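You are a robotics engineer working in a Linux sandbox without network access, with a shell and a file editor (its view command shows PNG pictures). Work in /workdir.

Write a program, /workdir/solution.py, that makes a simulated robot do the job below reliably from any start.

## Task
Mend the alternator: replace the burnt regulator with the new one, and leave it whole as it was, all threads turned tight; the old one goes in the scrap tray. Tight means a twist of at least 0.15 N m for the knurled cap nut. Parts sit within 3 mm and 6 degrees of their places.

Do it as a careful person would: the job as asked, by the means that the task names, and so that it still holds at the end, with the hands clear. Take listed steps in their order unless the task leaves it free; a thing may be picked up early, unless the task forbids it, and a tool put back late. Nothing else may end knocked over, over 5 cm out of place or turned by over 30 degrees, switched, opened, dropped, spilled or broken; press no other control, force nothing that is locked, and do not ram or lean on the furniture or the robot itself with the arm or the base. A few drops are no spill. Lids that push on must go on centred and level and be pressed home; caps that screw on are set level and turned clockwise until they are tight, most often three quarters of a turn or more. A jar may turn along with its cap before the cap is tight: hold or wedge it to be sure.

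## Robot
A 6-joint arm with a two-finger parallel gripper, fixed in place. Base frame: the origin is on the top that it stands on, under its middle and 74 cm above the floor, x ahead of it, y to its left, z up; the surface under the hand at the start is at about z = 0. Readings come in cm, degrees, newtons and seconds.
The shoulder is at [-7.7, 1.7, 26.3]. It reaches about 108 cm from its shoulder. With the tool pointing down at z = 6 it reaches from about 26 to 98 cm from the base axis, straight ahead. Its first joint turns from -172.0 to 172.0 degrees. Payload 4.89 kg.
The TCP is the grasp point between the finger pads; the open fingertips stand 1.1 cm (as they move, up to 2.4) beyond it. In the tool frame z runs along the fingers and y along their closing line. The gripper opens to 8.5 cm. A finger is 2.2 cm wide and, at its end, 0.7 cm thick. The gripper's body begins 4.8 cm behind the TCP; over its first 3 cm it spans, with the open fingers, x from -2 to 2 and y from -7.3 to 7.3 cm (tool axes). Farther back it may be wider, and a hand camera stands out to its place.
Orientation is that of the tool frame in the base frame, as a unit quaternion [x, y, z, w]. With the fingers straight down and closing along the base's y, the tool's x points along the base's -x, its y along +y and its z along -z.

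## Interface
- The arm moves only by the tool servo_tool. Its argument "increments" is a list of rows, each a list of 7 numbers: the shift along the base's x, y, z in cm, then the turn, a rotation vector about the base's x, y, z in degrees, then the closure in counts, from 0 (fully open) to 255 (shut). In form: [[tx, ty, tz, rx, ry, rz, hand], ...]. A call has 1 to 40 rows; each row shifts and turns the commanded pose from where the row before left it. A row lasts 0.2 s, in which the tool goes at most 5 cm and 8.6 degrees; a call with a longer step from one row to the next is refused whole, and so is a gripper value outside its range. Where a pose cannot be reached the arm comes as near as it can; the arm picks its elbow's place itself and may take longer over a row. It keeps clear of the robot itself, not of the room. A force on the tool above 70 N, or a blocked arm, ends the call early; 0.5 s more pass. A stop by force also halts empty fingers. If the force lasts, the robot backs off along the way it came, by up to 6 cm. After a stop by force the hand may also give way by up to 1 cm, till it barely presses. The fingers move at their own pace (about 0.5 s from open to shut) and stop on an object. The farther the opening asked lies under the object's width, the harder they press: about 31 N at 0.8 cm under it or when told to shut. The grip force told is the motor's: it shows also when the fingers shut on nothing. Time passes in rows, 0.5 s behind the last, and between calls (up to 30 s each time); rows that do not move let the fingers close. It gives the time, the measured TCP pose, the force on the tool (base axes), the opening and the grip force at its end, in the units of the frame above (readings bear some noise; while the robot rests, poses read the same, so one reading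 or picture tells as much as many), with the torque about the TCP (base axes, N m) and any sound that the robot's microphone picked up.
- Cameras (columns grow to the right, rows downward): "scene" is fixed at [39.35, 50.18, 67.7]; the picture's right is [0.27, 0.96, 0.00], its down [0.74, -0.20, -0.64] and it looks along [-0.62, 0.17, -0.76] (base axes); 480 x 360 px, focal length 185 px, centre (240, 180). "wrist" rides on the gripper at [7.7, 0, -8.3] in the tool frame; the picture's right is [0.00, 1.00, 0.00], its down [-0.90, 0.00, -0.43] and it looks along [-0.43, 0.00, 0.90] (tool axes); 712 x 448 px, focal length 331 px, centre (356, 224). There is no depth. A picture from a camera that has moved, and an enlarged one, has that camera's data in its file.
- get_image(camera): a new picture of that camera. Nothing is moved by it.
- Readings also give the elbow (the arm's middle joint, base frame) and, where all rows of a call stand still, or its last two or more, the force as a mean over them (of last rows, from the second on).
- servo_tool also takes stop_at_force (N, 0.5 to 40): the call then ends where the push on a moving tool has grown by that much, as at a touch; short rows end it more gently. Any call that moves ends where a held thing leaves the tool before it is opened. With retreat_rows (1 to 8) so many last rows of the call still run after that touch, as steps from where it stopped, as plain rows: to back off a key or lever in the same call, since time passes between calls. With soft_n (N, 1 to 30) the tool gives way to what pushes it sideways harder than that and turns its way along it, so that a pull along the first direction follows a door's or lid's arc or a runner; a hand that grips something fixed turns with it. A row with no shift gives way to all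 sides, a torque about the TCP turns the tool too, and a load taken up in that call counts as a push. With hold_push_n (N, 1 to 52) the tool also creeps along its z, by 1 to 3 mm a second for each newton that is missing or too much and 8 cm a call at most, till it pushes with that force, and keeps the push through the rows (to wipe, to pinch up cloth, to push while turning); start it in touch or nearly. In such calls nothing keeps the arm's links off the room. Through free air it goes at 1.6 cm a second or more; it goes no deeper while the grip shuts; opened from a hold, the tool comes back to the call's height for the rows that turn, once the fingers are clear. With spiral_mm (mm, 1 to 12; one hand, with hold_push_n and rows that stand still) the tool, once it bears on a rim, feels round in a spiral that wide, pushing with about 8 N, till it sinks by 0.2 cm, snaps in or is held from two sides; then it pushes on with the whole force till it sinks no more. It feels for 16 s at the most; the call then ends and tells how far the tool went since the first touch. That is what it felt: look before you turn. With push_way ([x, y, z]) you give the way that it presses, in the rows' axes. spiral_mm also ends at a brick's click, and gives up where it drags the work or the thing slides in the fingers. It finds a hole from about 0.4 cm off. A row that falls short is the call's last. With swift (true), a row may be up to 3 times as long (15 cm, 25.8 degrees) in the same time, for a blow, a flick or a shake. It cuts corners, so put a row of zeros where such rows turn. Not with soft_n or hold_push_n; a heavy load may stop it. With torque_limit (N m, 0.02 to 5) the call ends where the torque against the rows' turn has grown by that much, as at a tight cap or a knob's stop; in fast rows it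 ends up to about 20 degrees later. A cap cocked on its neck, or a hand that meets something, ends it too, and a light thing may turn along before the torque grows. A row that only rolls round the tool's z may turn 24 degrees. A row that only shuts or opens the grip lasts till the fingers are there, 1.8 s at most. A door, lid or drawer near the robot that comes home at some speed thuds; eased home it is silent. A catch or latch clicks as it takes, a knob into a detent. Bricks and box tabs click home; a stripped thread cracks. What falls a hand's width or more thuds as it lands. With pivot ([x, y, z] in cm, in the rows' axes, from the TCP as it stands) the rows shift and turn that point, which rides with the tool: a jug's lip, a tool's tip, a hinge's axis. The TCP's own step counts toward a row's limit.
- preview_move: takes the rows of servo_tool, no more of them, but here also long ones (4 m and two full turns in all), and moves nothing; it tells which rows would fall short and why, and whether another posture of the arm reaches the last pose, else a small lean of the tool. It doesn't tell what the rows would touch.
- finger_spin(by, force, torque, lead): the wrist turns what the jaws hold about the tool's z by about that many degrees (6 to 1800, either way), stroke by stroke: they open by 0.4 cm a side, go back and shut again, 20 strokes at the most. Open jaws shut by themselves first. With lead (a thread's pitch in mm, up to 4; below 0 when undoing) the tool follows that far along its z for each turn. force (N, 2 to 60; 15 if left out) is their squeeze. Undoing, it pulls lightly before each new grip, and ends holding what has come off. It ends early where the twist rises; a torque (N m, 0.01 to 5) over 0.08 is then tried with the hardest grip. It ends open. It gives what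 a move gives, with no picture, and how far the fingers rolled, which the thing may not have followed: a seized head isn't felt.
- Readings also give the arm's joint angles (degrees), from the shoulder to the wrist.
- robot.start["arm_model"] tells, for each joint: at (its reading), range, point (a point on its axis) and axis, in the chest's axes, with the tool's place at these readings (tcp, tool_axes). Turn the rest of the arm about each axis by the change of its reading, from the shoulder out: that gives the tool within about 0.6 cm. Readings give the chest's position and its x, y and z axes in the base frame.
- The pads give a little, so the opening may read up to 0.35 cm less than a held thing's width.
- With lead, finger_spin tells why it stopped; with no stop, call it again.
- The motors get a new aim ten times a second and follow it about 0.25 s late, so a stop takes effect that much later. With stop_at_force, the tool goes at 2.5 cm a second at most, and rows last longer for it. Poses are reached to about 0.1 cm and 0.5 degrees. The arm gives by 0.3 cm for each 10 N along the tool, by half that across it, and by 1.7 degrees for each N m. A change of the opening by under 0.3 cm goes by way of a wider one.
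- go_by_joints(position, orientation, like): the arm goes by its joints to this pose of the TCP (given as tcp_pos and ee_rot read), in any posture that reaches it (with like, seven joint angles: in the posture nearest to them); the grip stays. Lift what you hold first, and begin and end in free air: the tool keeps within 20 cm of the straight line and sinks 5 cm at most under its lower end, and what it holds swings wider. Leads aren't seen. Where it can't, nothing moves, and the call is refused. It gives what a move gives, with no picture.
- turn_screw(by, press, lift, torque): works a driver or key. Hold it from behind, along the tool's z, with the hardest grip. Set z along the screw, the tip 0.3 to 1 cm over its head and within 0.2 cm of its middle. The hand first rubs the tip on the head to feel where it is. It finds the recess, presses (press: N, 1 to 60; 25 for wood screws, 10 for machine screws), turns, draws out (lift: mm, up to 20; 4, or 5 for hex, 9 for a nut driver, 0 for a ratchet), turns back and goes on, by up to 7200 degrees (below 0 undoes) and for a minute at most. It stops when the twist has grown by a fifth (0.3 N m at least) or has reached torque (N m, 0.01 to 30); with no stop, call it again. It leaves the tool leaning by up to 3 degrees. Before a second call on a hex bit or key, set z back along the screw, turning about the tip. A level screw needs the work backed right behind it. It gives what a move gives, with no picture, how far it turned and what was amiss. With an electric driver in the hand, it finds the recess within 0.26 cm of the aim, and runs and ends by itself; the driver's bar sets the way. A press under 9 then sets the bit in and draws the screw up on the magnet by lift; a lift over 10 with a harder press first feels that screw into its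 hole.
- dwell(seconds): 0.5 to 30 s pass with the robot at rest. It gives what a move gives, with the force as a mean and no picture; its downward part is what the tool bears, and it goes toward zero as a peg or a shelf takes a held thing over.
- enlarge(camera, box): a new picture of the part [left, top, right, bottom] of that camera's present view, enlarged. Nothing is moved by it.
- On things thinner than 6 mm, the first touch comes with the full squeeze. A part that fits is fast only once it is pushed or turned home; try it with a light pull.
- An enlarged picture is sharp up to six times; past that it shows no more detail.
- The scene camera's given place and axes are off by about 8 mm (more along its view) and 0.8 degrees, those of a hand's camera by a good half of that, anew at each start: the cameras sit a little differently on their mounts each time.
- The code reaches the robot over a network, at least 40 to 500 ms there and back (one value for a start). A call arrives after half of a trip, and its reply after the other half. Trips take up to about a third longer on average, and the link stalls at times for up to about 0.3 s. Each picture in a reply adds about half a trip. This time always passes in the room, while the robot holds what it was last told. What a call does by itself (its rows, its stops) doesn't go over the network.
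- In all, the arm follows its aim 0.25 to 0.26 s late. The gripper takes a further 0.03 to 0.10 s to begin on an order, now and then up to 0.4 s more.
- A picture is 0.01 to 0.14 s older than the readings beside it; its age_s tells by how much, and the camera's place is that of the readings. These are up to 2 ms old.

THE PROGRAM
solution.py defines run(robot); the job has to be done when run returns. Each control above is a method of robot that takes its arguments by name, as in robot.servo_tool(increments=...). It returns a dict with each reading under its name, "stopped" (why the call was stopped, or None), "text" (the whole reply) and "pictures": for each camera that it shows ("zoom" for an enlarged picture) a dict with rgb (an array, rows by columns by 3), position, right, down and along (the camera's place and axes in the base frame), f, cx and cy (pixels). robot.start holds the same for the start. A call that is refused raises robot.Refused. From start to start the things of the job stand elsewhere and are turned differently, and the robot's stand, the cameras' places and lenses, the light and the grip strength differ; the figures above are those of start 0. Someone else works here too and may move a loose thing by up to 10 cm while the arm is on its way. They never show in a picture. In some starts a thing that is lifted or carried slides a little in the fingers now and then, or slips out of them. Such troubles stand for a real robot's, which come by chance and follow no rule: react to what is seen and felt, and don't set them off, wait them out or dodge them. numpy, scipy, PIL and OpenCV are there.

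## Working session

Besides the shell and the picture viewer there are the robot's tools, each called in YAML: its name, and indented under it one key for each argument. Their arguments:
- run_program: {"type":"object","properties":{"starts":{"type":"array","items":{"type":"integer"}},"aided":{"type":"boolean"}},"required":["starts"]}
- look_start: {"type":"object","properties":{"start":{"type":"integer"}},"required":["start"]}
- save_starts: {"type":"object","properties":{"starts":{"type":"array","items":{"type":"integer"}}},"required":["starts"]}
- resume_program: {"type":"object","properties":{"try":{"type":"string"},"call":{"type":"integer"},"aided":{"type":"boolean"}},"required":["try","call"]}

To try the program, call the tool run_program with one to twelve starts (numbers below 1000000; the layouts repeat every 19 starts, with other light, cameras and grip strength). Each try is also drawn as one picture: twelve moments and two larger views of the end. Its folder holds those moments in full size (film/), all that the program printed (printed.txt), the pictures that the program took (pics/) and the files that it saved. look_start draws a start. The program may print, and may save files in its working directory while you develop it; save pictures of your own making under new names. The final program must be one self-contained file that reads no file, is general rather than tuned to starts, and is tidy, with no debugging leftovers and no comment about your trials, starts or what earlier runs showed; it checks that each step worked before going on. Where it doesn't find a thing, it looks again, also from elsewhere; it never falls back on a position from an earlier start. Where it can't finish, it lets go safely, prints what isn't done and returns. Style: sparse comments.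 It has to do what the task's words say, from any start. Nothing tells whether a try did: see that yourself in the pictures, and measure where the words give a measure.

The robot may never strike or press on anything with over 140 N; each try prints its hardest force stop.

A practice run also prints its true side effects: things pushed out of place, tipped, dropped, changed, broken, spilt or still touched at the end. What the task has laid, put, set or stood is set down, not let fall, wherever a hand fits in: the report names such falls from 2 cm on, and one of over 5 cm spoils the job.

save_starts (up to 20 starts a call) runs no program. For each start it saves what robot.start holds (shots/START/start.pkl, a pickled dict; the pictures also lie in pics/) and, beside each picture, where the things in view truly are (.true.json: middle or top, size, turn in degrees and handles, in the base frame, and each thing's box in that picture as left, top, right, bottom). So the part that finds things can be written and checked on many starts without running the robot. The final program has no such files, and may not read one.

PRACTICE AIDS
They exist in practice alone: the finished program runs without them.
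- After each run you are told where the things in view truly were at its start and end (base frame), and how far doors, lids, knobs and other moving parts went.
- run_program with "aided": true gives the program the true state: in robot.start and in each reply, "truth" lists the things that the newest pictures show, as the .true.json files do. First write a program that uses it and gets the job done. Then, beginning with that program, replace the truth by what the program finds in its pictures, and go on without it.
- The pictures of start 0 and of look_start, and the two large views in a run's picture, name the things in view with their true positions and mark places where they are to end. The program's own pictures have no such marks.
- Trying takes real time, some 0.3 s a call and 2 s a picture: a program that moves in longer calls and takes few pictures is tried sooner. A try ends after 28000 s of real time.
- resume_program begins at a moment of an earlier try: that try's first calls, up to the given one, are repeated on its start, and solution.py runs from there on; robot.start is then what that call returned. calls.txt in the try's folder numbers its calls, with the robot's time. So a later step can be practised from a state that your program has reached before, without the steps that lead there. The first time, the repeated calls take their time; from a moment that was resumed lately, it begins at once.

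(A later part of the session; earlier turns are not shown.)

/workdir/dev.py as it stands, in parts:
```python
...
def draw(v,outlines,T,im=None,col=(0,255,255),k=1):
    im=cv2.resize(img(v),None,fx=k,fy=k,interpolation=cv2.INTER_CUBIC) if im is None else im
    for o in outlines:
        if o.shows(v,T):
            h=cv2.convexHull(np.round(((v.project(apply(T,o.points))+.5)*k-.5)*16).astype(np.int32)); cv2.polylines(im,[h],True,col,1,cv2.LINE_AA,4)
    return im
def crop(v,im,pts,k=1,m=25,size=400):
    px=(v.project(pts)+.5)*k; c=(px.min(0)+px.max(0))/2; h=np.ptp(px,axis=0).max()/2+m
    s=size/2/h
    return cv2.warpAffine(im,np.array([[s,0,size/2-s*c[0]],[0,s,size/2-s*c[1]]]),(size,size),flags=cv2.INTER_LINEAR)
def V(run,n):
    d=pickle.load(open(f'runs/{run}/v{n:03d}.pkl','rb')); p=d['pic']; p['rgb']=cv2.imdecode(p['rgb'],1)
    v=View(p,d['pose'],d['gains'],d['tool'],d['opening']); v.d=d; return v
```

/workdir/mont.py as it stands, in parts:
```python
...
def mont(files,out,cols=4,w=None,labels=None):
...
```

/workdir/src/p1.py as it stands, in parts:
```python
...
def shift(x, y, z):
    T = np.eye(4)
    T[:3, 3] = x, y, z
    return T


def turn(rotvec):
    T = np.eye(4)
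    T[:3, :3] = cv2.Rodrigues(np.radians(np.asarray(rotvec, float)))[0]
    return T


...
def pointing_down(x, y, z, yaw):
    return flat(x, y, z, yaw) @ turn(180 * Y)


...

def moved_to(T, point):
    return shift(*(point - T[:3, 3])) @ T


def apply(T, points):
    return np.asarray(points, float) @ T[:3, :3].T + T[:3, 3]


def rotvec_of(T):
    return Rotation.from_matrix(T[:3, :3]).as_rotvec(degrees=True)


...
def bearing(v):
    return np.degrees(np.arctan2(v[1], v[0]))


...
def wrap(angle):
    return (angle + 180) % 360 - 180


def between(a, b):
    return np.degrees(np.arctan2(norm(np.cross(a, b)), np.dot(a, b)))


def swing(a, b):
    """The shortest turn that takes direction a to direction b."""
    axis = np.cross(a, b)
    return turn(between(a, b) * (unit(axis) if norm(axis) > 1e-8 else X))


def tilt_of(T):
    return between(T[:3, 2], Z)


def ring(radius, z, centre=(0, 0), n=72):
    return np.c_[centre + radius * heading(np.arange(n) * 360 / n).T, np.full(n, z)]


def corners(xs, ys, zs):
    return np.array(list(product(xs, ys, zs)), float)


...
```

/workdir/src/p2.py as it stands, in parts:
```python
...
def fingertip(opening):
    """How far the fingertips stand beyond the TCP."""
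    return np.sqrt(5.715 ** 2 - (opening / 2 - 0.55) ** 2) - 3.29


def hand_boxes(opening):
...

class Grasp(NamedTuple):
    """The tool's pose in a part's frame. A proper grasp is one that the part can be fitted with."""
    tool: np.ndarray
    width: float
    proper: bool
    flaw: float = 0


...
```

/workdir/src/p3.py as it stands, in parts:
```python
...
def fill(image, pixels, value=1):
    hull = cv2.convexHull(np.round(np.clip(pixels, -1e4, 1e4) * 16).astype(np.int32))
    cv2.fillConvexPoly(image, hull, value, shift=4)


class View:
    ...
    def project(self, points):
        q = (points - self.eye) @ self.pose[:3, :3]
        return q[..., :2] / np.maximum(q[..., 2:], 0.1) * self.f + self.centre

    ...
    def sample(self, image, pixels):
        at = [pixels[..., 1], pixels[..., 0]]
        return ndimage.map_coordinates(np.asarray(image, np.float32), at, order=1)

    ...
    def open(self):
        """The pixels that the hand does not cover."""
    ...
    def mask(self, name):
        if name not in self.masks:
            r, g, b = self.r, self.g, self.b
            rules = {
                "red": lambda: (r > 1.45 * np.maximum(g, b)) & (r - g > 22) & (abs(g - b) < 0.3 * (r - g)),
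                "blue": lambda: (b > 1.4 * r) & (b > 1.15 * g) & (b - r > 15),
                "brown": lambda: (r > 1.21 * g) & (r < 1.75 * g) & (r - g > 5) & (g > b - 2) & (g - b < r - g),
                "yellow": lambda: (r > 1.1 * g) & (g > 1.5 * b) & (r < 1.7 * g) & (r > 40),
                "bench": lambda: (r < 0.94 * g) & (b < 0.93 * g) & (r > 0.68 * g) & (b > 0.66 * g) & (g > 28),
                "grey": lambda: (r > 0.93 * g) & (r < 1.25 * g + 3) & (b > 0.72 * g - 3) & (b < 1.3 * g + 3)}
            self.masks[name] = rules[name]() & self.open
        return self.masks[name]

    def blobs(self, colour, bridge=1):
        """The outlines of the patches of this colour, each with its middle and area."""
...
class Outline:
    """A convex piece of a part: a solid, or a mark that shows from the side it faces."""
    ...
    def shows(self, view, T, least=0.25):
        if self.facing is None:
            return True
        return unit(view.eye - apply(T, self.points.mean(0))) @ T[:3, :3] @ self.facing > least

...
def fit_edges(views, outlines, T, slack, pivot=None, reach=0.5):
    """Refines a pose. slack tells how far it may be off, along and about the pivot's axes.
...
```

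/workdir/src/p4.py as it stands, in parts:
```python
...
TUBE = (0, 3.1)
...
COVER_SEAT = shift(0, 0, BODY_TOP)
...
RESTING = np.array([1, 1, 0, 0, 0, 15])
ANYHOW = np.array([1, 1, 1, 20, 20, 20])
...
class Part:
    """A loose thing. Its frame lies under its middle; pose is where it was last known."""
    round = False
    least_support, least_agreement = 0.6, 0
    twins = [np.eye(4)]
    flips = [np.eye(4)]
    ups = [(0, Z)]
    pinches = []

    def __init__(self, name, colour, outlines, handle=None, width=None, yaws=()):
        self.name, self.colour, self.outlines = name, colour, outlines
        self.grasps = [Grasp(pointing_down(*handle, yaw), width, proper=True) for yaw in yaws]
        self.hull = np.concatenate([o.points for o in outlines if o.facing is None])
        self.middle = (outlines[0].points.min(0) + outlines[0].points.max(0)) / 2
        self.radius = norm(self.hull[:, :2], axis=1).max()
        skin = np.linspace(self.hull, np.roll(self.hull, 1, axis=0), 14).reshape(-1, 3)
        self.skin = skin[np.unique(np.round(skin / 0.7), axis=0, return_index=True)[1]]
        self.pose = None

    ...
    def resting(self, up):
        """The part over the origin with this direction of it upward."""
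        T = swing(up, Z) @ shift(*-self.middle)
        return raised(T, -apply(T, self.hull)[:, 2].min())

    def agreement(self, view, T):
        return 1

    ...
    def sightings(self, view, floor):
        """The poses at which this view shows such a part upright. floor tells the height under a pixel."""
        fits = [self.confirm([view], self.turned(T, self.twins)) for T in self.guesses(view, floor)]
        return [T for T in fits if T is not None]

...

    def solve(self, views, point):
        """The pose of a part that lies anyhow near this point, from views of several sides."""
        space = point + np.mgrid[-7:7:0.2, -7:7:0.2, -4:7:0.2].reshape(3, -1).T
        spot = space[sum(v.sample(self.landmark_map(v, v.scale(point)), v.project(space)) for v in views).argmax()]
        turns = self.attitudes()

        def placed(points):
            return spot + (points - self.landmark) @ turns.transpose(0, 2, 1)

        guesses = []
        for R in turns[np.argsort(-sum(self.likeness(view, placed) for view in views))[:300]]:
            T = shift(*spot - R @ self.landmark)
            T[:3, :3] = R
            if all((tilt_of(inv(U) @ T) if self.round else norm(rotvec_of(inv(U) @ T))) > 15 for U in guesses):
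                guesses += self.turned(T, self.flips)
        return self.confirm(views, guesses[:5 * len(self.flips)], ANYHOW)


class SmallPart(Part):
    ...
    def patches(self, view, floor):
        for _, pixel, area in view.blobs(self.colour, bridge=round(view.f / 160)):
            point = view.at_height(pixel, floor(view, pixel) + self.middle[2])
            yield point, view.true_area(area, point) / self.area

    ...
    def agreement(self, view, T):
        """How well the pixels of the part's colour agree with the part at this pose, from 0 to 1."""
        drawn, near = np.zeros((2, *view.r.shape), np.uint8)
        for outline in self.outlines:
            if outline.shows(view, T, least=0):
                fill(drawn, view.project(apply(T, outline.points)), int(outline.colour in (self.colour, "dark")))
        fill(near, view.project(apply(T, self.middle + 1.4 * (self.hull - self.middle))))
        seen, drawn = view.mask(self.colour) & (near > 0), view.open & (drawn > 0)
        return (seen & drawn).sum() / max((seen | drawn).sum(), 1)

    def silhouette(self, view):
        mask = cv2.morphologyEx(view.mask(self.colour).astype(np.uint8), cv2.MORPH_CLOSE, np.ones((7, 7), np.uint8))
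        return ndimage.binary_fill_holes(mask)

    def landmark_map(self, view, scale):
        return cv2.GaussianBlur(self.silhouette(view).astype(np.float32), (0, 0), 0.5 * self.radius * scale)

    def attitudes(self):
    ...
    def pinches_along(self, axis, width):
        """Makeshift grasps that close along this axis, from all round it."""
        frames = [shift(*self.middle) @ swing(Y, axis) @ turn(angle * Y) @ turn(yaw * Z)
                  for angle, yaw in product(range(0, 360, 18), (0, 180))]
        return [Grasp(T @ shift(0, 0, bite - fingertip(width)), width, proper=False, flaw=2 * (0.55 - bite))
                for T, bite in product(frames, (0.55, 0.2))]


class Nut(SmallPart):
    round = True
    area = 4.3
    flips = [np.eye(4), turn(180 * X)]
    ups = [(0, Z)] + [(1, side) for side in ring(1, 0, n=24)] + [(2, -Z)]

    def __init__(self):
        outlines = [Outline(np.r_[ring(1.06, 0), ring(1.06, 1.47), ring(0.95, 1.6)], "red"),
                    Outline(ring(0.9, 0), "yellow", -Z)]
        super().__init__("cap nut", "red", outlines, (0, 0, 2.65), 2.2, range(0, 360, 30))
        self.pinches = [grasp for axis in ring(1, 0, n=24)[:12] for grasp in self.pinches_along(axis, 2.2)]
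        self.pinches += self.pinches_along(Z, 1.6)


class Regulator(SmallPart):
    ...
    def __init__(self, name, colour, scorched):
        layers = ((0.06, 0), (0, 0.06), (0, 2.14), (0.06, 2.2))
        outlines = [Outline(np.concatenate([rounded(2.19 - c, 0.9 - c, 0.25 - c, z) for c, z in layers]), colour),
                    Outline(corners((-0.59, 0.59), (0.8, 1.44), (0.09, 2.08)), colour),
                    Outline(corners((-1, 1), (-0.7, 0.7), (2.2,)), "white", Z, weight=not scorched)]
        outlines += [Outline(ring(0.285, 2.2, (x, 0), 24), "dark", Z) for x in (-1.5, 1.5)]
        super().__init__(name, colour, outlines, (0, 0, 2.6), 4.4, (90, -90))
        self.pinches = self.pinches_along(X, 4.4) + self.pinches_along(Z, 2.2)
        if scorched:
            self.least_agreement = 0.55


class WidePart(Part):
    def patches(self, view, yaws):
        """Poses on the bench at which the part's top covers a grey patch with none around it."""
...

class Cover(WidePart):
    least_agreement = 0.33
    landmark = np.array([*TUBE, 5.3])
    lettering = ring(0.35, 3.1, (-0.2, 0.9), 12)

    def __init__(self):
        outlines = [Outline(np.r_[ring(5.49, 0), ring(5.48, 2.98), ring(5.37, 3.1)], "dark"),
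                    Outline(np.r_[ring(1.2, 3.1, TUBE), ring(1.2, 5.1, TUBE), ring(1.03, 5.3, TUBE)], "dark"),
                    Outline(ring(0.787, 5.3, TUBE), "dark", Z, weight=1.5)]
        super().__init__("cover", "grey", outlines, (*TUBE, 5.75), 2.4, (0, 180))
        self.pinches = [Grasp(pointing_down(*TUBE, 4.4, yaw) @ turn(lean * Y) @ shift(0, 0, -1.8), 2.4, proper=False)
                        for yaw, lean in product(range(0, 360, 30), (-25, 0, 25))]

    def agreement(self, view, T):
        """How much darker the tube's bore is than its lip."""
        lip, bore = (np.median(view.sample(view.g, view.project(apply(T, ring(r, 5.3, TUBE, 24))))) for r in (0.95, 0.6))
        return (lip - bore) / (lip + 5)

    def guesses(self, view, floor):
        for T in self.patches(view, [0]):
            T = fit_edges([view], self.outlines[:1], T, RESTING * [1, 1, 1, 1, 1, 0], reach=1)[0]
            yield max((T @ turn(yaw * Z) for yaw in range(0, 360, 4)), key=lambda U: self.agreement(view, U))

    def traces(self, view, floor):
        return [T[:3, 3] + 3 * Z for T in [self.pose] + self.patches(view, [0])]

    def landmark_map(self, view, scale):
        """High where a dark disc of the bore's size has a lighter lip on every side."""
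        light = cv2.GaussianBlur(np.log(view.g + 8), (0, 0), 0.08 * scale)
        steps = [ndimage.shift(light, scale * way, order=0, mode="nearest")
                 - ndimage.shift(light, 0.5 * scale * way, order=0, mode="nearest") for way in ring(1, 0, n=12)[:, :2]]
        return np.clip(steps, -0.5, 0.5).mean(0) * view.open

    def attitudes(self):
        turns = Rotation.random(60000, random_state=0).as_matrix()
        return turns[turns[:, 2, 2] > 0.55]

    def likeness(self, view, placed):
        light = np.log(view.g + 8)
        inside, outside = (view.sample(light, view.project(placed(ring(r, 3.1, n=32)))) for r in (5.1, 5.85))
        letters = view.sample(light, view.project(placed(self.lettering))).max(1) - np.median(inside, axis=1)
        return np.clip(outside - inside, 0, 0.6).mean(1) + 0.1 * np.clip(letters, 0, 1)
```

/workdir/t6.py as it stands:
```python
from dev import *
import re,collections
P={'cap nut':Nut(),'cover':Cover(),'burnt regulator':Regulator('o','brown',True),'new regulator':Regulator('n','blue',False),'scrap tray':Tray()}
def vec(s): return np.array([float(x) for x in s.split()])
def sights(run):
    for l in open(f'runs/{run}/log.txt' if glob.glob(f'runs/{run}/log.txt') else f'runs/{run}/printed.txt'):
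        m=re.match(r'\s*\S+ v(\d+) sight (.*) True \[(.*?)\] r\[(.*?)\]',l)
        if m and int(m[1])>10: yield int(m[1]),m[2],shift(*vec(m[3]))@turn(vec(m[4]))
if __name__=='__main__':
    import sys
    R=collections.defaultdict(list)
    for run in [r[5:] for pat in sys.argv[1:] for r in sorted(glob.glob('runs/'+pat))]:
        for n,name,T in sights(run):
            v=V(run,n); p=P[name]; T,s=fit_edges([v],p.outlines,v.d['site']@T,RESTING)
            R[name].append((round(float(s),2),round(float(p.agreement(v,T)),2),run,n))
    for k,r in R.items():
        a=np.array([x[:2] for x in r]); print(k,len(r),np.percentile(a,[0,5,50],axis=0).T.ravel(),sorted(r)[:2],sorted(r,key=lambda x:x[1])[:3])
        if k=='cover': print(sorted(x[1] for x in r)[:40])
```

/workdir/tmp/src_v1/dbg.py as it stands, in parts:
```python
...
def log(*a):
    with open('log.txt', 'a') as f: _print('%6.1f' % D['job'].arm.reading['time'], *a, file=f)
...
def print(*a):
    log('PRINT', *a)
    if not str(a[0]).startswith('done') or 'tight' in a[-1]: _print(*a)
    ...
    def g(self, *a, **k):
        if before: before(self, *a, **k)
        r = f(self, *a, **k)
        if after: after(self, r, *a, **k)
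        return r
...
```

```bash
cd /workdir && cat > t8.py <<'E'
from t6 import *
ims=[]
for run,n,name in (('013_start1',48,'cap nut'),('013_start12',63,'cap nut'),('013_start12',51,'cap nut'),('013_start7',21,'new regulator')):
    vs=[V(run,n+k) for k in (0,2,3)]; p=P[name]
    ts=[t for t in vs[0].d['truth'] if t.get('tilt',0)>5]
    t=min(ts,key=lambda t:norm(vs[0].project(np.array(t['centre']))-vs[0].size/2))
    p.least_agreement=0; p.least_support=0
    t0=time.time(); T=p.solve(vs,np.array(t['centre'])+[1,1,0])
    print(t['centre'],t['tilt'],apply(T,p.middle),tilt_of(T),time.time()-t0,[round(float(p.agreement(v,T)),2) for v in vs],fit_edges(vs,p.outlines,T,ANYHOW*0.01)[1])
    ims+=[crop(v,draw(v,p.outlines,T),apply(T,p.hull),size=250) for v in vs]
    ims+=[crop(v,np.dstack([v.mask(p.colour)*np.uint8(255)]*3),apply(T,p.hull),size=250) for v in vs]
mont(ims,'tmp/m.png',6)
E
python3 t8.py
```

```text
[46.5, 7.1, 0.8] 180 [46.462  7.054  0.774] 179.70129634722906 1.0997860431671143 [0.75, 0.58, 0.81] 0.9855715871254163
[34.4, 29.0, 0.8] 180 [34.401 28.995  0.811] 179.92955393303558 1.1083710193634033 [0.72, 0.6, 0.66] 0.9798432250839866
[44.4, 3.6, 0.8] 180 [44.566  3.717  1.34 ] 78.7309852962774 1.1594197750091553 [0.22, 0.29, 0.24] 0.45368620037807184
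[61.7, -32.1, 1.2] 90 [ 61.696 -32.105   0.877] 90.46470324377952 2.272812604904175 [0.93, 0.91, 0.94] 0.9420529801324503
```

View /workdir/tmp/m.png

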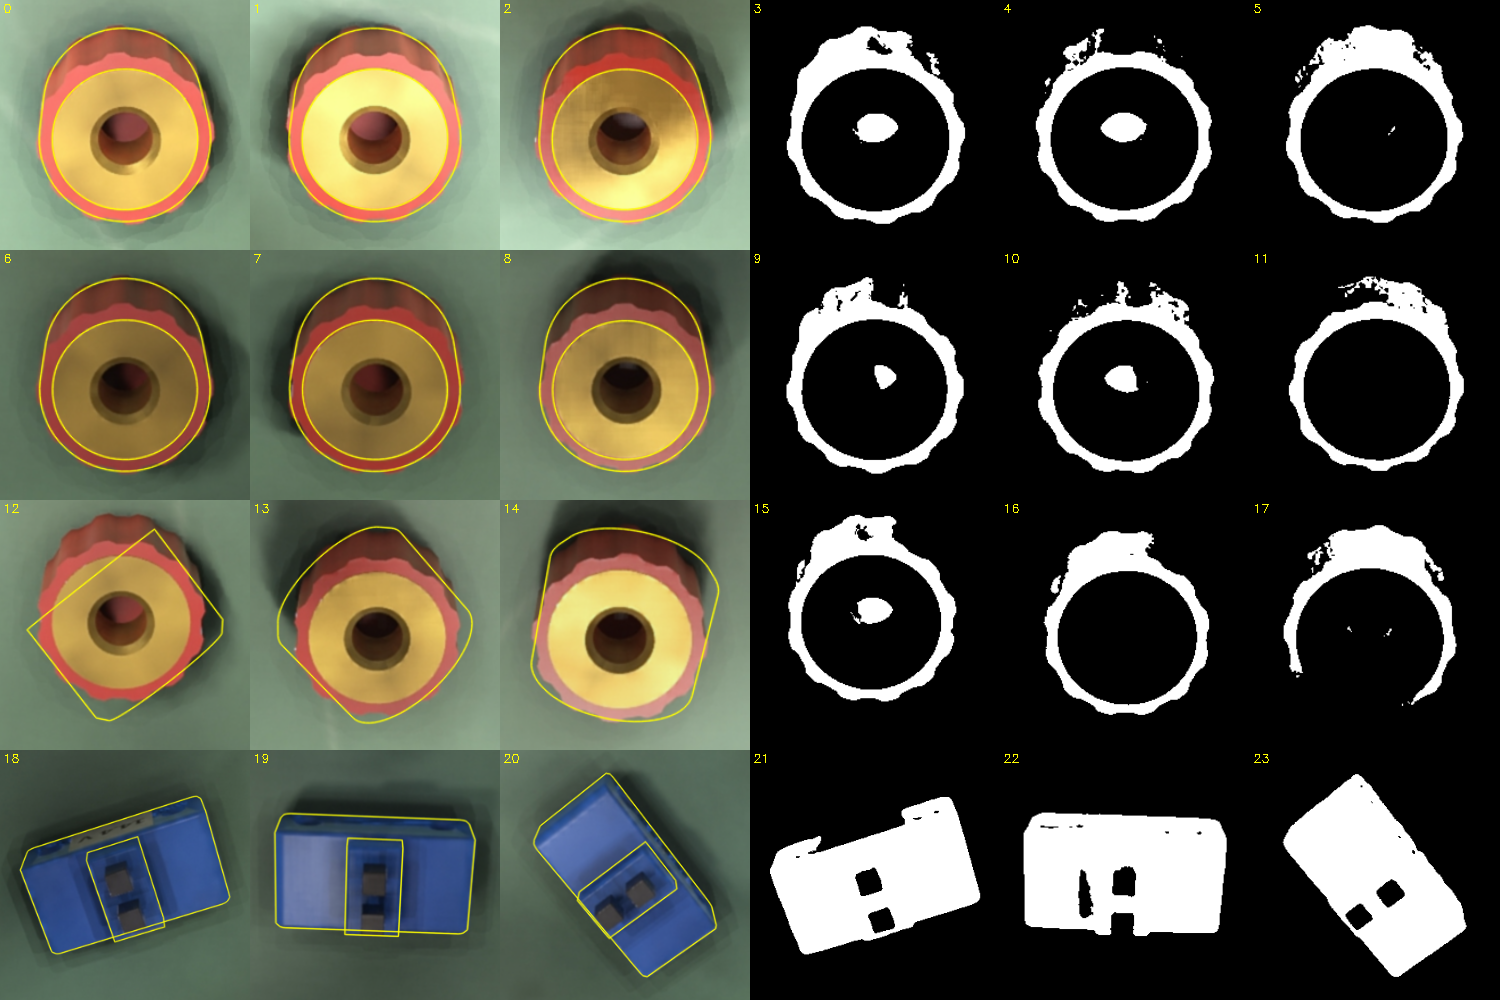

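```bash
cd /workdir && cat src/x2.py; for r in 014_start2 015_start2 015_start8 015_start9; do echo == $r; grep -h "finger_spin\|PRINT" runs/$r/log.txt | sed -e 's/| wrist_force[^|]*//; s/| ft_torque[^|]*//; s/| mean force[^|]*//' | cut -c1-420; done
```

```text
def run(robot):
    rb=_Robot(robot); j=Job(rb); arm=j.arm
    j.find_things()
    def yaw(nut):
        D['truth']=robot.enlarge(camera='wrist',box=[236,170,476,370])['truth']; return (_true(nut) or ['y?'])[0].split('y')[1].split()[0]
    def curve(nut,sign,limits,rate=2,n=20):
        out=[]
        for L in limits:
            arm.grip(3.2); arm.move(arm.rolled(arm.aim,0)); arm.grip(0); q0=arm.reading['joint angles'][6]
            r=robot.servo_tool(increments=[[0,0,0,0,0,-sign*rate,255]]*n,torque_limit=L); arm.reading=r; arm.aim=moved_to(arm.pose,arm.aim[:3,3])
            out.append('L%.2f:%s rolled%.0f T%.2f yaw%s%s |'%(L,'stop' if r['stopped'] else 'free',r['joint angles'][6]-q0,r['ft_torque'][2],yaw(nut),r.get('heard') or ''))
            if not r['stopped']: break
        print(sign,*out)
    a,b=j.nuts
    j.locate(a); j.reach_for(a)
    curve(a,-1,(0.05,0.08,0.12,0.16,0.2,0.25,0.3,0.4,0.6),n=12)
    curve(a,1,(0.05,0.08,0.12,0.16,0.2,0.25,0.3,0.35,0.4,0.5,0.6))
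    curve(a,-1,(0.05,0.08,0.12,0.16,0.2,0.25,0.3,0.4,0.6),n=12)
    arm.grip(3.8); arm.move(raised(arm.aim,3))
    j.locate(b); j.reach_for(b)
    arm.spin(by=-90,force=40); print('undone',yaw(b))
    for t in (0.16,0.25,0.3,0.4,0.6):
        print(t,arm.spin(by=360,lead=1.0,force=40,torque=t),arm.reading['fingers rolled'],yaw(b),arm.reading.get('heard'))
    curve(b,-1,(0.05,0.08,0.12,0.16,0.2,0.25,0.3,0.4,0.6),n=12)
== 014_start2
  46.7    > finger_spin {'by': 720, 'lead': 1.0, 'force': 25, 'torque': 0.25} tcp_pos: [16.52, 47.8, 16.65] | gripper_width: 3.38 | grip_force: 0.0 | fingers rolled: 573.0 | strokes: 8 | stopped: the twist at the wrist rose to the torque asked for
 110.9 PRINT the twist at the wrist rose to the torque asked for 573.0
 110.9 PRINT ['T[-4.19  0.01 14.9 ] y-12 t0']
 175.4 PRINT 1:0.00 2:-0.04 3:-0.04 4:-0.03 5:-0.05 6:-0.03 7:0.03 8:0.04 9:0.03 10:0.06 11:0.07 12:0.08 13:0.09 14:0.10
 175.4 PRINT ['T[-4.19  0.01 14.9 ] y-13 t0']
 416.0 PRINT 4:0.05 8:0.10 12:0.10 16:0.06 20:0.07 24:0.02 28:0.03 32:0.02 36:-0.02 40:0.06 44:0.10 48:0.06 52:0.07 56:0.03 60:-0.00 64:-0.02 68:-0.04 72:0.06 76:0.07 80:0.03 84:0.03 88:-0.02 92:-0.05 96:-0.05 100:0.03 104:0.08 108:0.05 112:0.06 116:0.01 120:0.02 124:-0.02 128:-0.06 132:0.04 136:0.09 140:0.04 144:0.04 148:0.04 152:0.03 156:-0.03 160:-0.02 164:0.05 168:0.07 172:0.09 176:0.04 180:0.01 184:-0.02 188:-0.
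 416.0 PRINT ['T[ 4.21  0.01 14.9 ] y-12 t0']
== 015_start2
  63.4 PRINT -1 L0.05:stop rolled-0 T0.14 yaw0 | L0.08:stop rolled-0 T0.03 yaw1 | L0.12:free rolled-24 T-0.01 yaw25 |
 100.0 PRINT 1 L0.05:stop rolled7 T0.02 yaw18 | L0.08:stop rolled11 T0.03 yaw8 | L0.12:stop rolled15 T-0.04 yaw0 | L0.16:stop rolled17 T-0.12 yaw-1 | L0.20:free rolled40 T0.18 yaw-8 |
 130.3 PRINT -1 L0.05:stop rolled-1 T0.20 yaw-8 | L0.08:stop rolled-4 T0.17 yaw-8 | L0.12:stop rolled-4 T0.22 yaw-8 | L0.16:stop rolled-5 T0.23 yaw-8 | L0.20:stop rolled-7 T0.16 yaw-8 | L0.25:free rolled-24 T-0.09 yaw8 |
 143.9    > finger_spin {'by': -90, 'force': 40} tcp_pos: [16.52, 56.23, 16.71] | gripper_width: 3.41 | grip_force: 0.2 | fingers rolled: -18.0 | strokes: 2 | stopped: it turns too hard, or the strokes slip, at about 0.16 N m
 155.3 PRINT undone 9
 155.3    > finger_spin {'by': 360, 'lead': 1.0, 'force': 40, 'torque': 0.16} tcp_pos: [16.53, 56.23, 16.71] | gripper_width: 3.36 | grip_force: 0.0 | fingers rolled: 2.0 | strokes: 2 | stopped: the twist at the wrist rose to the torque asked for
 166.9 PRINT 0.16 the twist at the wrist rose to the torque asked for 2.0 -6 None
 166.9    > finger_spin {'by': 360, 'lead': 1.0, 'force': 40, 'torque': 0.25} tcp_pos: [16.57, 56.17, 16.58] | gripper_width: 3.31 | grip_force: 0.0 | fingers rolled: 360.0 | strokes: 9
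 228.7 PRINT 0.25  360.0 -12 None
 228.7    > finger_spin {'by': 360, 'lead': 1.0, 'force': 40, 'torque': 0.3} tcp_pos: [16.57, 56.21, 16.52] | gripper_width: 3.31 | grip_force: 0.1 | fingers rolled: 360.0 | strokes: 6
 272.7 PRINT 0.3  360.0 -15 None
 272.7    > finger_spin {'by': 360, 'lead': 1.0, 'force': 40, 'torque': 0.4} tcp_pos: [16.57, 56.21, 16.51] | gripper_width: 3.31 | grip_force: 0.0 | fingers rolled: 360.0 | strokes: 3
 294.8 PRINT 0.4  360.0 -37 None
 294.8    > finger_spin {'by': 360, 'lead': 1.0, 'force': 40, 'torque': 0.6} tcp_pos: [16.54, 56.21, 16.52] | gripper_width: 3.31 | grip_force: 0.1 | fingers rolled: 360.0 | strokes: 4
 322.9 PRINT 0.6  360.0 -38 None
 345.5 PRINT -1 L0.05:stop rolled-0 T0.16 yaw-38 | L0.08:stop rolled-1 T0.20 yaw-38 | L0.12:stop rolled-0 T0.19 yaw-38 | L0.16:stop rolled-1 T0.08 yaw-38 | L0.20:free rolled-24 T-0.10 yaw-37 |
== 015_start8
  70.2 PRINT -1 L0.05:stop rolled-0 T0.13 yaw2 | L0.08:free rolled-24 T0.03 yaw26 |
 126.0 PRINT 1 L0.05:stop rolled8 T-0.03 yaw18 | L0.08:stop rolled14 T-0.07 yaw4 | L0.12:stop rolled3 T-0.07 yaw2 | L0.16:stop rolled4 T-0.06 yaw1 | L0.20:stop rolled9 T-0.13 yaw-3 | L0.25:stop rolled18 T-0.08 yaw-8 | L0.30:free rolled40 T-0.07 yaw-10 |
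 163.8 PRINT -1 L0.05:stop rolled-0 T0.16 yaw-10 | L0.08:stop rolled-1 T0.18 yaw-10 | L0.12:stop rolled-1 T0.09 yaw-10 | L0.16:stop rolled-0 T0.12 yaw-10 | L0.20:stop rolled-16 T0.10 yaw-9 | L0.25:free rolled-24 T-0.19 yaw-3 |
 181.1    > finger_spin {'by': -90, 'force': 40} tcp_pos: [56.23, -16.47, 16.7] | gripper_width: 3.27 | grip_force: 0.2 | fingers rolled: -90.0 | strokes: 3
 195.0 PRINT undone 90
 195.0    > finger_spin {'by': 360, 'lead': 1.0, 'force': 40, 'torque': 0.16} tcp_pos: [56.24, -16.5, 16.67] | gripper_width: 3.35 | grip_force: 0.1 | fingers rolled: 88.0 | strokes: 3 | stopped: the twist at the wrist rose to the torque asked for
 210.1 PRINT 0.16 the twist at the wrist rose to the torque asked for 88.0 -9 None
 210.1    > finger_spin {'by': 360, 'lead': 1.0, 'force': 40, 'torque': 0.25} tcp_pos: [56.21, -16.49, 16.55] | gripper_width: 3.27 | grip_force: 0.2 | fingers rolled: 360.0 | strokes: 4
 241.4 PRINT 0.25  360.0 -14 None
 241.4    > finger_spin {'by': 360, 'lead': 1.0, 'force': 40, 'torque': 0.3} tcp_pos: [56.21, -16.51, 16.51] | gripper_width: 3.27 | grip_force: 0.0 | fingers rolled: 284.0 | strokes: 9 | stopped: the twist at the wrist rose to the torque asked for
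 305.1 PRINT 0.3 the twist at the wrist rose to the torque asked for 284.0 -48 None
 305.1    > finger_spin {'by': 360, 'lead': 1.0, 'force': 40, 'torque': 0.4} tcp_pos: [56.13, -16.56, 16.52] | gripper_width: 3.27 | grip_force: 0.1 | fingers rolled: 360.0 | strokes: 3
 327.5 PRINT 0.4  360.0 -57 None
 327.5    > finger_spin {'by': 360, 'lead': 1.0, 'force': 40, 'torque': 0.6} tcp_pos: [56.22, -16.57, 16.54] | gripper_width: 3.27 | grip_force: 0.0 | fingers rolled: 360.0 | strokes: 4
 359.1 PRINT 0.6  360.0 -58 None
 391.5 PRINT -1 L0.05:stop rolled-0 T0.17 yaw-58 | L0.08:stop rolled-21 T0.14 yaw-58 | L0.12:stop rolled-0 T0.13 yaw-58 | L0.16:stop rolled-0 T0.09 yaw-58 | L0.20:free rolled-23 T-0.17 yaw-56 |
== 015_start9
  81.7 PRINT -1 L0.05:stop rolled-0 T0.10 yaw-1 | L0.08:stop rolled-1 T0.09 yaw-3 | L0.12:stop rolled-4 T0.19 yaw-3 | L0.16:stop rolled-5 T0.12 yaw-3 | L0.20:free rolled-24 T-0.02 yaw14 |
 124.0 PRINT 1 L0.05:stop rolled4 T-0.05 yaw10 | L0.08:stop rolled2 T-0.05 yaw9 | L0.12:stop rolled3 T-0.09 yaw6 | L0.16:stop rolled6 T-0.10 yaw0 | L0.20:stop rolled4 T-0.13 yaw-4 | L0.25:stop rolled6 T0.06 yaw-9 | L0.30:free rolled40 T0.16 yaw-10 |
 153.9 PRINT -1 L0.05:stop rolled-1 T0.12 yaw-10 | L0.08:stop rolled-0 T0.10 yaw-10 | L0.12:stop rolled-0 T0.05 yaw-10 | L0.16:stop rolled-1 T0.11 yaw-9 | L0.20:stop rolled-1 T0.11 yaw-8 | L0.25:free rolled-24 T-0.02 yaw14 |
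 170.1    > finger_spin {'by': -90, 'force': 40} tcp_pos: [11.55, 56.16, 16.81] | gripper_width: 3.37 | grip_force: 0.1 | fingers rolled: -90.0 | strokes: 2
 177.7 PRINT undone 90
 177.7    > finger_spin {'by': 360, 'lead': 1.0, 'force': 40, 'torque': 0.16} tcp_pos: [11.52, 56.18, 16.82] | gripper_width: 3.37 | grip_force: 0.1 | fingers rolled: 93.0 | strokes: 3 | stopped: the twist at the wrist rose to the torque asked for
 193.2 PRINT 0.16 the twist at the wrist rose to the torque asked for 93.0 0 None
 193.2    > finger_spin {'by': 360, 'lead': 1.0, 'force': 40, 'torque': 0.25} tcp_pos: [11.51, 56.18, 16.83] | gripper_width: 3.27 | grip_force: 0.1 | fingers rolled: 2.0 | strokes: 2 | stopped: the twist at the wrist rose to the torque asked for
 204.7 PRINT 0.25 the twist at the wrist rose to the torque asked for 2.0 -9 None
 204.7    > finger_spin {'by': 360, 'lead': 1.0, 'force': 40, 'torque': 0.3} tcp_pos: [11.5, 56.19, 16.75] | gripper_width: 3.27 | grip_force: 0.1 | fingers rolled: 360.0 | strokes: 5
 238.3 PRINT 0.3  360.0 -13 None
 238.3    > finger_spin {'by': 360, 'lead': 1.0, 'force': 40, 'torque': 0.4} tcp_pos: [11.51, 56.17, 16.65] | gripper_width: 3.27 | grip_force: 0.0 | fingers rolled: 360.0 | strokes: 3
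 270.1 PRINT 0.4  360.0 -14 None
 270.1    > finger_spin {'by': 360, 'lead': 1.0, 'force': 40, 'torque': 0.6} tcp_pos: [11.49, 56.19, 16.6] | gripper_width: 3.27 | grip_force: 0.1 | fingers rolled: 360.0 | strokes: 3
 298.8 PRINT 0.6  360.0 -15 None
 346.1 PRINT -1 L0.05:stop rolled-0 T0.04 yaw-15 | L0.08:stop rolled-0 T0.07 yaw-15 | L0.12:stop rolled-20 T0.13 yaw-14 | L0.16:stop rolled-0 T0.04 yaw-14 | L0.20:stop rolled-21 T0.14 yaw-14 | L0.25:stop rolled-23 T0.04 yaw-13 | L0.30:free rolled-24 T-0.12 yaw-12 |
```

```bash
cd /workdir && python3 - <<'E'
import re
def sub(f,a,b,c=1):
    s=open(f).read(); assert s.count(a)>=1,(f,a); open(f,'w').write(s.replace(a,b))
sub('src/p1.py','''def moved_to(T, point):''','''def backed(T, by):
    return T @ shift(0, 0, -by)


def moved_to(T, point):''')
sub('src/p2.py','''class Grasp(NamedTuple):
    """The tool's pose in a part's frame. A proper grasp is one that the part can be fitted with."""
    tool: np.ndarray
    width: float
    proper: bool
    flaw: float = 0
''','''def stays_above(T, opening):
    """Whether the hand at this pose keeps above z = 0 without leaning too far."""
    if between(T[:3, 2], -Z) > 56:
        return False
    camera = corners((5, 11), (-3, 3), [-6.5])
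    return apply(T, np.concatenate(hand_boxes(opening) + [camera]))[:, 2].min() > -0.12


class Grasp(NamedTuple):
    """The tool's pose in a part's frame, and the side that is up when the part is put down from it.
    A part can be fitted only from a grasp with no flaw."""
    tool: np.ndarray
    width: float
    up: np.ndarray = Z
    flaw: float = 0
''')
f='src/p4.py'
sub(f,'''    ups = [(0, Z)]
    pinches = []
''','')
sub(f,'width, proper=True)','width)')
sub(f,'''        drawn, near = np.zeros((2, *view.r.shape), np.uint8)
        for outline in self.outlines:
            if outline.shows(view, T, least=0):
                fill(drawn, view.project(apply(T, outline.points)), int(outline.colour in (self.colour, "dark")))
        fill(near, view.project(apply(T, self.middle + 1.4 * (self.hull - self.middle))))
        seen, drawn = view.mask(self.colour) & (near > 0), view.open & (drawn > 0)
        return (seen & drawn).sum() / max((seen | drawn).sum(), 1)

    def silhouette(self, view):
        mask = cv2.morphologyEx(view.mask(self.colour).astype(np.uint8), cv2.MORPH_CLOSE, np.ones((7, 7), np.uint8))
        return ndimage.binary_fill_holes(mask)
''','''        drawn, near = np.zeros((2, *view.r.shape), np.uint8)
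        for outline in self.outlines:
            if outline.shows(view, T, least=0):
                fill(drawn, view.project(apply(T, outline.points)), 1 if outline.colour in (self.colour, "dark") else 2)
        fill(near, view.project(apply(T, self.middle + 1.4 * (self.hull - self.middle))))
        seen, drawn = view.mask(self.colour) & (near > 0), drawn * view.open
        wrong = (seen != (drawn == 1)).sum()
        return 1 - (wrong + 1) / ((seen | (drawn > 0)).sum() + 1)

    def silhouette(self, view):
        image = np.zeros(view.r.shape, np.uint8)
        for hull, _, _ in view.blobs(self.colour, bridge=3):
            fill(image, hull)
        return image > 0
''')
sub(f,'''        frames = [shift(*self.middle) @ swing(Y, axis) @ turn(angle * Y) @ turn(yaw * Z)
                  for angle, yaw in product(range(0, 360, 18), (0, 180))]
        return [Grasp(T @ shift(0, 0, bite - fingertip(width)), width, proper=False, flaw=2 * (0.55 - bite))
                for T, bite in product(frames, (0.55, 0.2))]
''','''        rests = [(rank, up, self.resting(up)) for rank, up in self.ups if abs(up @ axis) < 0.1]
        for angle, yaw, bite in product(range(0, 360, 15), (0, 180), (0.55, 0.1)):
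            T = backed(shift(*self.middle) @ swing(Y, axis) @ turn(angle * Y) @ turn(yaw * Z), fingertip(width) - bite)
            for rank, up, rest in rests:
                if stays_above(rest @ T, width):
                    yield Grasp(T, width, up, flaw=20 * rank + between(T[:3, 2], -up) / 30 + 4 * (1 - bite))
                    break
''')
sub(f,'''        self.pinches = [grasp for axis in ring(1, 0, n=24)[:12] for grasp in self.pinches_along(axis, 2.2)]
        self.pinches += self.pinches_along(Z, 1.6)
''','''
    def pinches(self):
        return [grasp for axis in ring(1, 0, n=72)[:36] for grasp in self.pinches_along(axis, 2.2)]
''')
sub(f,"ups = [(0, Z)] + [(1, side) for side in ring(1, 0, n=24)] + [(2, -Z)]","ups = [(0, Z)] + [(1, side) for side in ring(1, 0, n=72)] + [(2, -Z)]")
sub(f,'''        self.pinches = self.pinches_along(X, 4.4) + self.pinches_along(Z, 2.2)
        if scorched:
            self.least_agreement = 0.55
''','''        self.least_agreement = 0.5 if scorched else 0.82

    def pinches(self):
        return [*self.pinches_along(X, 4.4), *self.pinches_along(Z, 2.2)]
''')
sub(f,'''        self.pinches = [Grasp(pointing_down(*TUBE, 4.4, yaw) @ turn(lean * Y) @ shift(0, 0, -1.8), 2.4, proper=False)
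                        for yaw, lean in product(range(0, 360, 30), (-25, 0, 25))]
''','''
    def pinches(self):
        return [Grasp(backed(pointing_down(*TUBE, 4.4, yaw) @ turn(lean * Y), 1.8), 2.4, flaw=1 + abs(lean) / 30)
                for yaw, lean in product(range(0, 360, 30), (-25, 0, 25))]
''')
sub(f,'least_agreement = 0.33','least_agreement = 0.2')
E
python3 t8.py; python3 t6.py '01[1235]_*'; sed -i 's/r < 1.75 \* g/r < 1.9 * g/' src/p3.py;  python3 t6.py '01[1235]_*' | grep burnt
```

```text
[46.5, 7.1, 0.8] 180 [46.462  7.054  0.774] 179.75033457568523 0.9242715835571289 [0.89, 0.82, 0.92] 0.9844617092119867
[34.4, 29.0, 0.8] 180 [34.401 28.995  0.811] 179.92955393303558 0.9308102130889893 [0.88, 0.83, 0.86] 0.9798432250839866
[44.4, 3.6, 0.8] 180 [44.463  3.582  0.801] 179.23505237360754 0.8875086307525635 [0.88, 0.89, 0.87] 0.9742441209406495
[61.7, -32.1, 1.2] 90 [ 61.696 -32.105   0.877] 90.46470324377952 1.8609473705291748 [0.93, 0.91, 0.94] 0.9420529801324503
scrap tray 8 [0.85  0.881 0.98  1.    1.    1.   ] [(0.85, 1.0, '012_start6', 29), (0.94, 1.0, '012_start3', 30)] [(1.0, 1.0, '012_start3', 11), (0.94, 1.0, '012_start3', 30), (1.0, 1.0, '012_start3', 33)]
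cap nut 107 [0.81 0.91 0.99 0.85 0.91 0.95] [(0.81, 0.89, '012_start4', 20), (0.88, 0.95, '015_start8', 11)] [(1.0, 0.85, '013_start1', 70), (0.98, 0.86, '013_start1', 60), (0.95, 0.86, '013_start1', 65)]
cover 52 [ 0.72   0.736  0.93  -0.05  -0.034  0.43 ] [(0.72, -0.03, '013_start0', 101), (0.72, -0.0, '013_start0', 103)] [(0.73, -0.05, '013_start0', 99), (0.8, -0.05, '013_start12', 79), (0.79, -0.04, '013_start12', 72)]
[-0.05, -0.05, -0.04, -0.03, -0.03, -0.02, 0.0, -0.0, 0.05, 0.07, 0.11, 0.11, 0.12, 0.12, 0.28, 0.3, 0.32, 0.32, 0.34, 0.35, 0.36, 0.37, 0.39, 0.39, 0.4, 0.42, 0.44, 0.46, 0.46, 0.46, 0.47, 0.48, 0.56, 0.57, 0.57, 0.6, 0.6, 0.6, 0.61, 0.61]
burnt regulator 57 [0.85  0.878 0.96  0.64  0.65  0.86 ] [(0.85, 0.9, '013_start7', 91), (0.86, 0.89, '013_start12', 82)] [(0.92, 0.64, '013_start12', 105), (0.97, 0.65, '013_start1', 95), (0.99, 0.65, '013_start1', 110)]
new regulator 49 [0.94 0.94 0.97 0.94 0.96 0.98] [(0.94, 0.96, '012_start3', 35), (0.94, 0.96, '012_start4', 34)] [(0.97, 0.94, '013_start1', 28), (0.96, 0.95, '012_start4', 38), (0.94, 0.96, '012_start3', 35)]
burnt regulator 57 [0.85  0.878 0.96  0.64  0.65  0.86 ] [(0.85, 0.9, '013_start7', 91), (0.86, 0.89, '013_start12', 82)] [(0.92, 0.64, '013_start12', 105), (0.97, 0.65, '013_start1', 95), (0.99, 0.65, '013_start1', 110)]
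```

```bash
cd /workdir && sed -i 's/r < 1.9 \* g/r < 1.75 * g/' src/p3.py && cat > t9.py <<'E'
from t6 import *
R=[]
for run in [r[5:] for r in sorted(glob.glob('runs/01[123]_*'))]:
    for n,name,T in sights(run):
        if name=='cover':
            v=V(run,n); p=P[name]; T,s=fit_edges([v],p.outlines,v.d['site']@T,RESTING)
            a=p.agreement(v,T); o=max(p.agreement(v,T@turn(y*Z)) for y in range(30,331,10))
            if a>0.2: R.append((round(float(a),2),round(float(o),2),run,n,crop(v,draw(v,p.outlines[:1],T),apply(T,p.hull),size=300)))
R.sort(key=lambda r:r[0]); print([r[:2] for r in R]); ims=[r[4] for r in R[:5]]
for run,n in (('013_start12',105),('013_start1',95)):
    v=V(run,n); p=P['burnt regulator']; T=[v.d['site']@T for m,_,T in sights(run) if m==n][0]
    ims+=[crop(v,draw(v,p.outlines,T),apply(T,p.hull),size=300),crop(v,np.dstack([v.mask(p.colour)*np.uint8(255)]*3),apply(T,p.hull),size=300)]
mont(ims,'tmp/m.png',5)
E
python3 t9.py
```

```text
[(0.28, 0.15), (0.3, 0.43), (0.32, 0.17), (0.32, 0.18), (0.34, 0.21), (0.35, 0.24), (0.36, 0.18), (0.37, 0.24), (0.39, 0.13), (0.39, 0.33), (0.4, 0.29), (0.42, 0.42), (0.44, 0.35), (0.46, 0.34), (0.46, 0.2), (0.46, 0.23), (0.47, 0.47), (0.48, 0.26), (0.56, 0.35), (0.57, 0.36), (0.57, 0.36), (0.6, 0.2), (0.6, 0.27), (0.6, 0.32), (0.61, 0.17), (0.61, 0.46), (0.62, 0.35), (0.62, 0.23), (0.64, 0.19), (0.64, 0.4), (0.65, 0.41), (0.65, 0.24), (0.66, 0.24), (0.66, 0.37), (0.67, 0.17), (0.67, 0.13), (0.67, 0.23), (0.68, 0.17)]
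```

View /workdir/tmp/m.png

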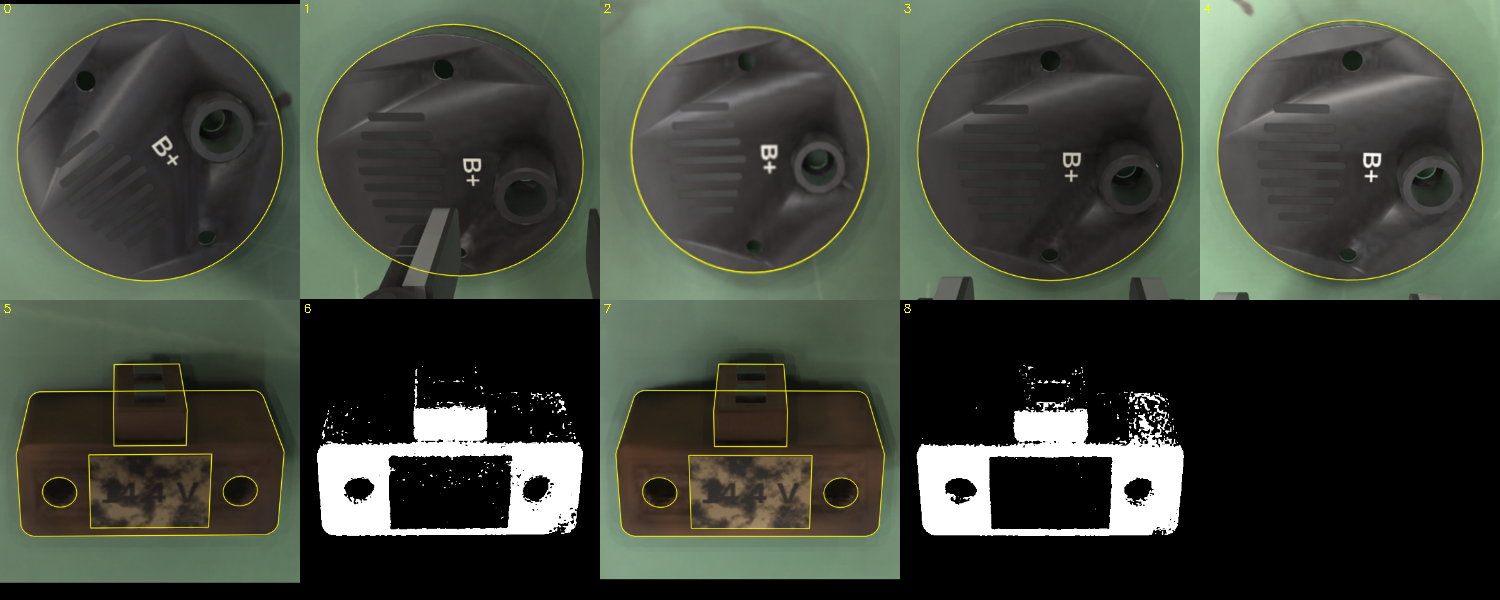

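```bash
cd /workdir && cat > t9.py <<'E'
from t6 import *
for run in [r[5:] for r in sorted(glob.glob('runs/012_*'))]:
    for n,name,T in sights(run):
        if name=='cover':
            v=V(run,n); p=P[name]; T=v.d['site']@T
            a=np.arange(-1.8,1.81,0.04); pts=corners(a,a,[3.1]); g=v.sample(v.g*v.open,v.project(apply(T,pts)))
            b=pts[g>(g.max()+np.median(g))/2]; print(run,n,round(g.max()/np.median(g),1),b.min(0)[:2].round(2),b.max(0)[:2].round(2),b.mean(0)[:2].round(2))
E
python3 t9.py
```

```text
012_start3 22 3.9 [-0.6   0.56] [0.6  1.24] [-0.16  0.9 ]
012_start3 23 3.7 [-0.64  0.56] [0.6  1.28] [-0.2   0.91]
012_start3 26 4.6 [-0.6   0.56] [0.6  1.24] [-0.17  0.89]
012_start3 40 4.4 [-0.6   0.56] [0.6  1.24] [-0.18  0.88]
012_start3 41 4.8 [-0.6   0.56] [0.6  1.24] [-0.16  0.9 ]
012_start3 44 3.8 [-0.64  0.56] [0.6  1.24] [-0.19  0.89]
012_start4 21 4.7 [-0.6   0.56] [0.6  1.24] [-0.15  0.9 ]
012_start4 22 4.5 [-0.64  0.56] [0.6  1.24] [-0.2  0.9]
012_start4 25 4.4 [-0.64  0.56] [0.6  1.24] [-0.18  0.89]
012_start4 39 3.9 [-0.6   0.56] [0.6  1.24] [-0.18  0.87]
012_start4 40 4.4 [-0.6   0.56] [0.6  1.24] [-0.19  0.89]
012_start4 42 4.5 [-0.64  0.56] [0.6  1.24] [-0.18  0.89]
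012_start4 43 4.4 [-0.6   0.56] [0.6  1.24] [-0.19  0.89]
012_start4 46 4.7 [-0.64  0.56] [0.6  1.24] [-0.17  0.89]
012_start6 21 4.8 [-0.6   0.56] [0.6  1.24] [-0.16  0.89]
012_start6 22 4.9 [-0.6   0.56] [0.6  1.24] [-0.17  0.9 ]
012_start6 25 5.1 [-0.6   0.56] [0.6  1.24] [-0.18  0.89]
012_start6 42 5.0 [-0.6   0.56] [0.6  1.24] [-0.18  0.9 ]
012_start6 43 5.3 [-0.6   0.56] [0.6  1.24] [-0.19  0.89]
012_start6 46 4.8 [-0.64  0.56] [0.6  1.24] [-0.17  0.9 ]
```

```bash
cd /workdir && python3 - <<'E'
s=open('src/p4.py').read()
i=s.index('class Cover(WidePart):')
s=s[:i]+'''class Cover(WidePart):
    """It is known by its round edge and its white lettering, which is its landmark."""
    least_agreement = 0.7
    landmark = np.array([-0.18, 0.89, 3.1])

    def __init__(self):
        outlines = [Outline(np.r_[ring(5.49, 0), ring(5.48, 2.98), ring(5.37, 3.1)], "dark"),
                    Outline(np.r_[ring(1.2, 3.1, TUBE), ring(1.2, 5.1, TUBE), ring(1.03, 5.3, TUBE)], "dark"),
                    Outline(ring(0.787, 5.3, TUBE), "dark", Z, weight=1.5)]
        super().__init__("cover", "grey", outlines, (*TUBE, 5.75), 2.4, (0, 180))

    def pinches(self):
        return [Grasp(backed(pointing_down(*TUBE, 4.4, yaw) @ turn(lean * Y), 1.8), 2.4, flaw=1 + abs(lean) / 30)
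                for yaw, lean in product(range(0, 360, 30), (-25, 0, 25))]

    def letters(self, view, T):
        """The points round the middle of the top that are far brighter than the rest."""
        points = np.concatenate([ring(r, 3.1, n=int(70 * r)) for r in np.arange(0.1, 1.8, 0.1)])
        light = view.sample(view.g * view.open, view.project(apply(T, points)))
        return points[light > max(1.5 * np.median(light), (light.max() + np.median(light)) / 2)]

    def agreement(self, view, T):
        letters = self.letters(view, T)
        return (abs(letters[:, :2] - (0, 0.9)) < (0.8, 0.5)).all(1).sum() / (len(letters) + 3)

    def guesses(self, view, floor):
        for T in self.patches(view, [0]):
            T = fit_edges([view], self.outlines[:1], T, RESTING * [1, 1, 1, 1, 1, 0], reach=1)[0]
            yield T @ turn((bearing(self.letters(view, T).sum(0)) - bearing(self.landmark)) * Z)

    def traces(self, view, floor):
        return [apply(T, self.landmark) for T in [self.pose] + self.patches(view, [0])]

    def landmark_map(self, view, scale):
        light = np.log(view.g + 8)
        strokes = cv2.morphologyEx(light, cv2.MORPH_TOPHAT, np.ones((3, 3), np.uint8), iterations=int(0.3 * scale) + 1)
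        dark = np.maximum(np.median(light[view.mask("bench")], initial=0) - light + strokes, 0)
        return cv2.GaussianBlur(strokes ** 2 * view.mask("grey"), (0, 0), 0.35 * scale)

    def attitudes(self):
        turns = Rotation.random(60000, random_state=0).as_matrix()
        return turns[turns[:, 2, 2] > 0.55]

    def likeness(self, view, placed):
        def light(*circle):
            return view.sample(np.log(view.g + 8), view.project(placed(ring(*circle, n=32))))

        edge, bore = light(5.85, 3.1) - light(5.1, 3.1), light(1, 5.3, TUBE) - light(0.55, 5.3, TUBE)
        return np.clip(edge, 0, 0.6).mean(1) + 0.3 * np.clip(bore, -0.4, 0.4).mean(1)


'''
s=s.replace('''        dark = np.maximum(np.median(light[view.mask("bench")], initial=0) - light + strokes, 0)
''','')
a=s.index('    def solve(self, views, point):'); b=s.index('        spot = space[')
s=s[:a]+'''    def solve(self, views, space):
        """The pose of a part that lies anyhow among these points, from views of several sides."""
'''+s[b:]
open('src/p4.py','w').write(s)
E
cat > t7.py <<'E'
from t6 import *
def space(point): return point + np.mgrid[-7:7:0.2, -7:7:0.2, -4:7:0.2].reshape(3, -1).T
p=P['cover']; ims=[]
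for run in [r[5:] for r in sorted(glob.glob('runs/01[235]_*'))]:
    vs=[V(run,k) for k in (7,8,9)]; t0=time.time(); site=V(run,12).d['site']
    T=p.solve(vs,space(site[:3,3]+[2,1,14.]))
    print(run,None if T is None else ((inv(site)@T)[:3,3].round(2),rotvec_of(inv(site)@T).round(1)),round(time.time()-t0,1),
      [round(float(p.agreement(V(run,k),site@COVER_SEAT)),2) for k in range(3,11)],[round(float(p.agreement(V(run,k),site@turn(180*Z)@COVER_SEAT)),2) for k in range(3,11)])
for run in [r[5:] for r in sorted(glob.glob('runs/01[23]_*'))]:
    out=[]
    for n,name,T in sights(run):
        if name=='cover' and T[2,3]<3:
            v=V(run,n); f=p.sightings(v,None); t=[t for t in v.d['truth'] if t['name']=='alternator cover'][0]
            out.append([(round(float(norm(T[:2,3]-t['centre'][:2])),2),round(wrap(bearing(T[:,0])-t['yaw'])),round(float(p.agreement(v,T)),2)) for T in f])
    print(run,out)
E
python3 t7.py
```

```text
Traceback (most recent call last):
  File "/workdir/t7.py", line 6, in <module>
    T=p.solve(vs,space(site[:3,3]+[2,1,14.]))
  File "/workdir/src/p4.py", line 77, in solve
    spot = space[sum(v.sample(self.landmark_map(v, v.scale(point)), v.project(space)) for v in views).argmax()]
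                 ~~~^^^^^^^^^^^^^^^^^^^^^^^^^^^^^^^^^^^^^^^^^^^^^^^^^^^^^^^^^^^^^^^^^^^^^^^^^^^^^^^^^
  File "/workdir/src/p4.py", line 77, in <genexpr>
    spot = space[sum(v.sample(self.landmark_map(v, v.scale(point)), v.project(space)) for v in views).argmax()]
                                                           ^^^^^
NameError: name 'point' is not defined. Did you mean: 'print'?
```

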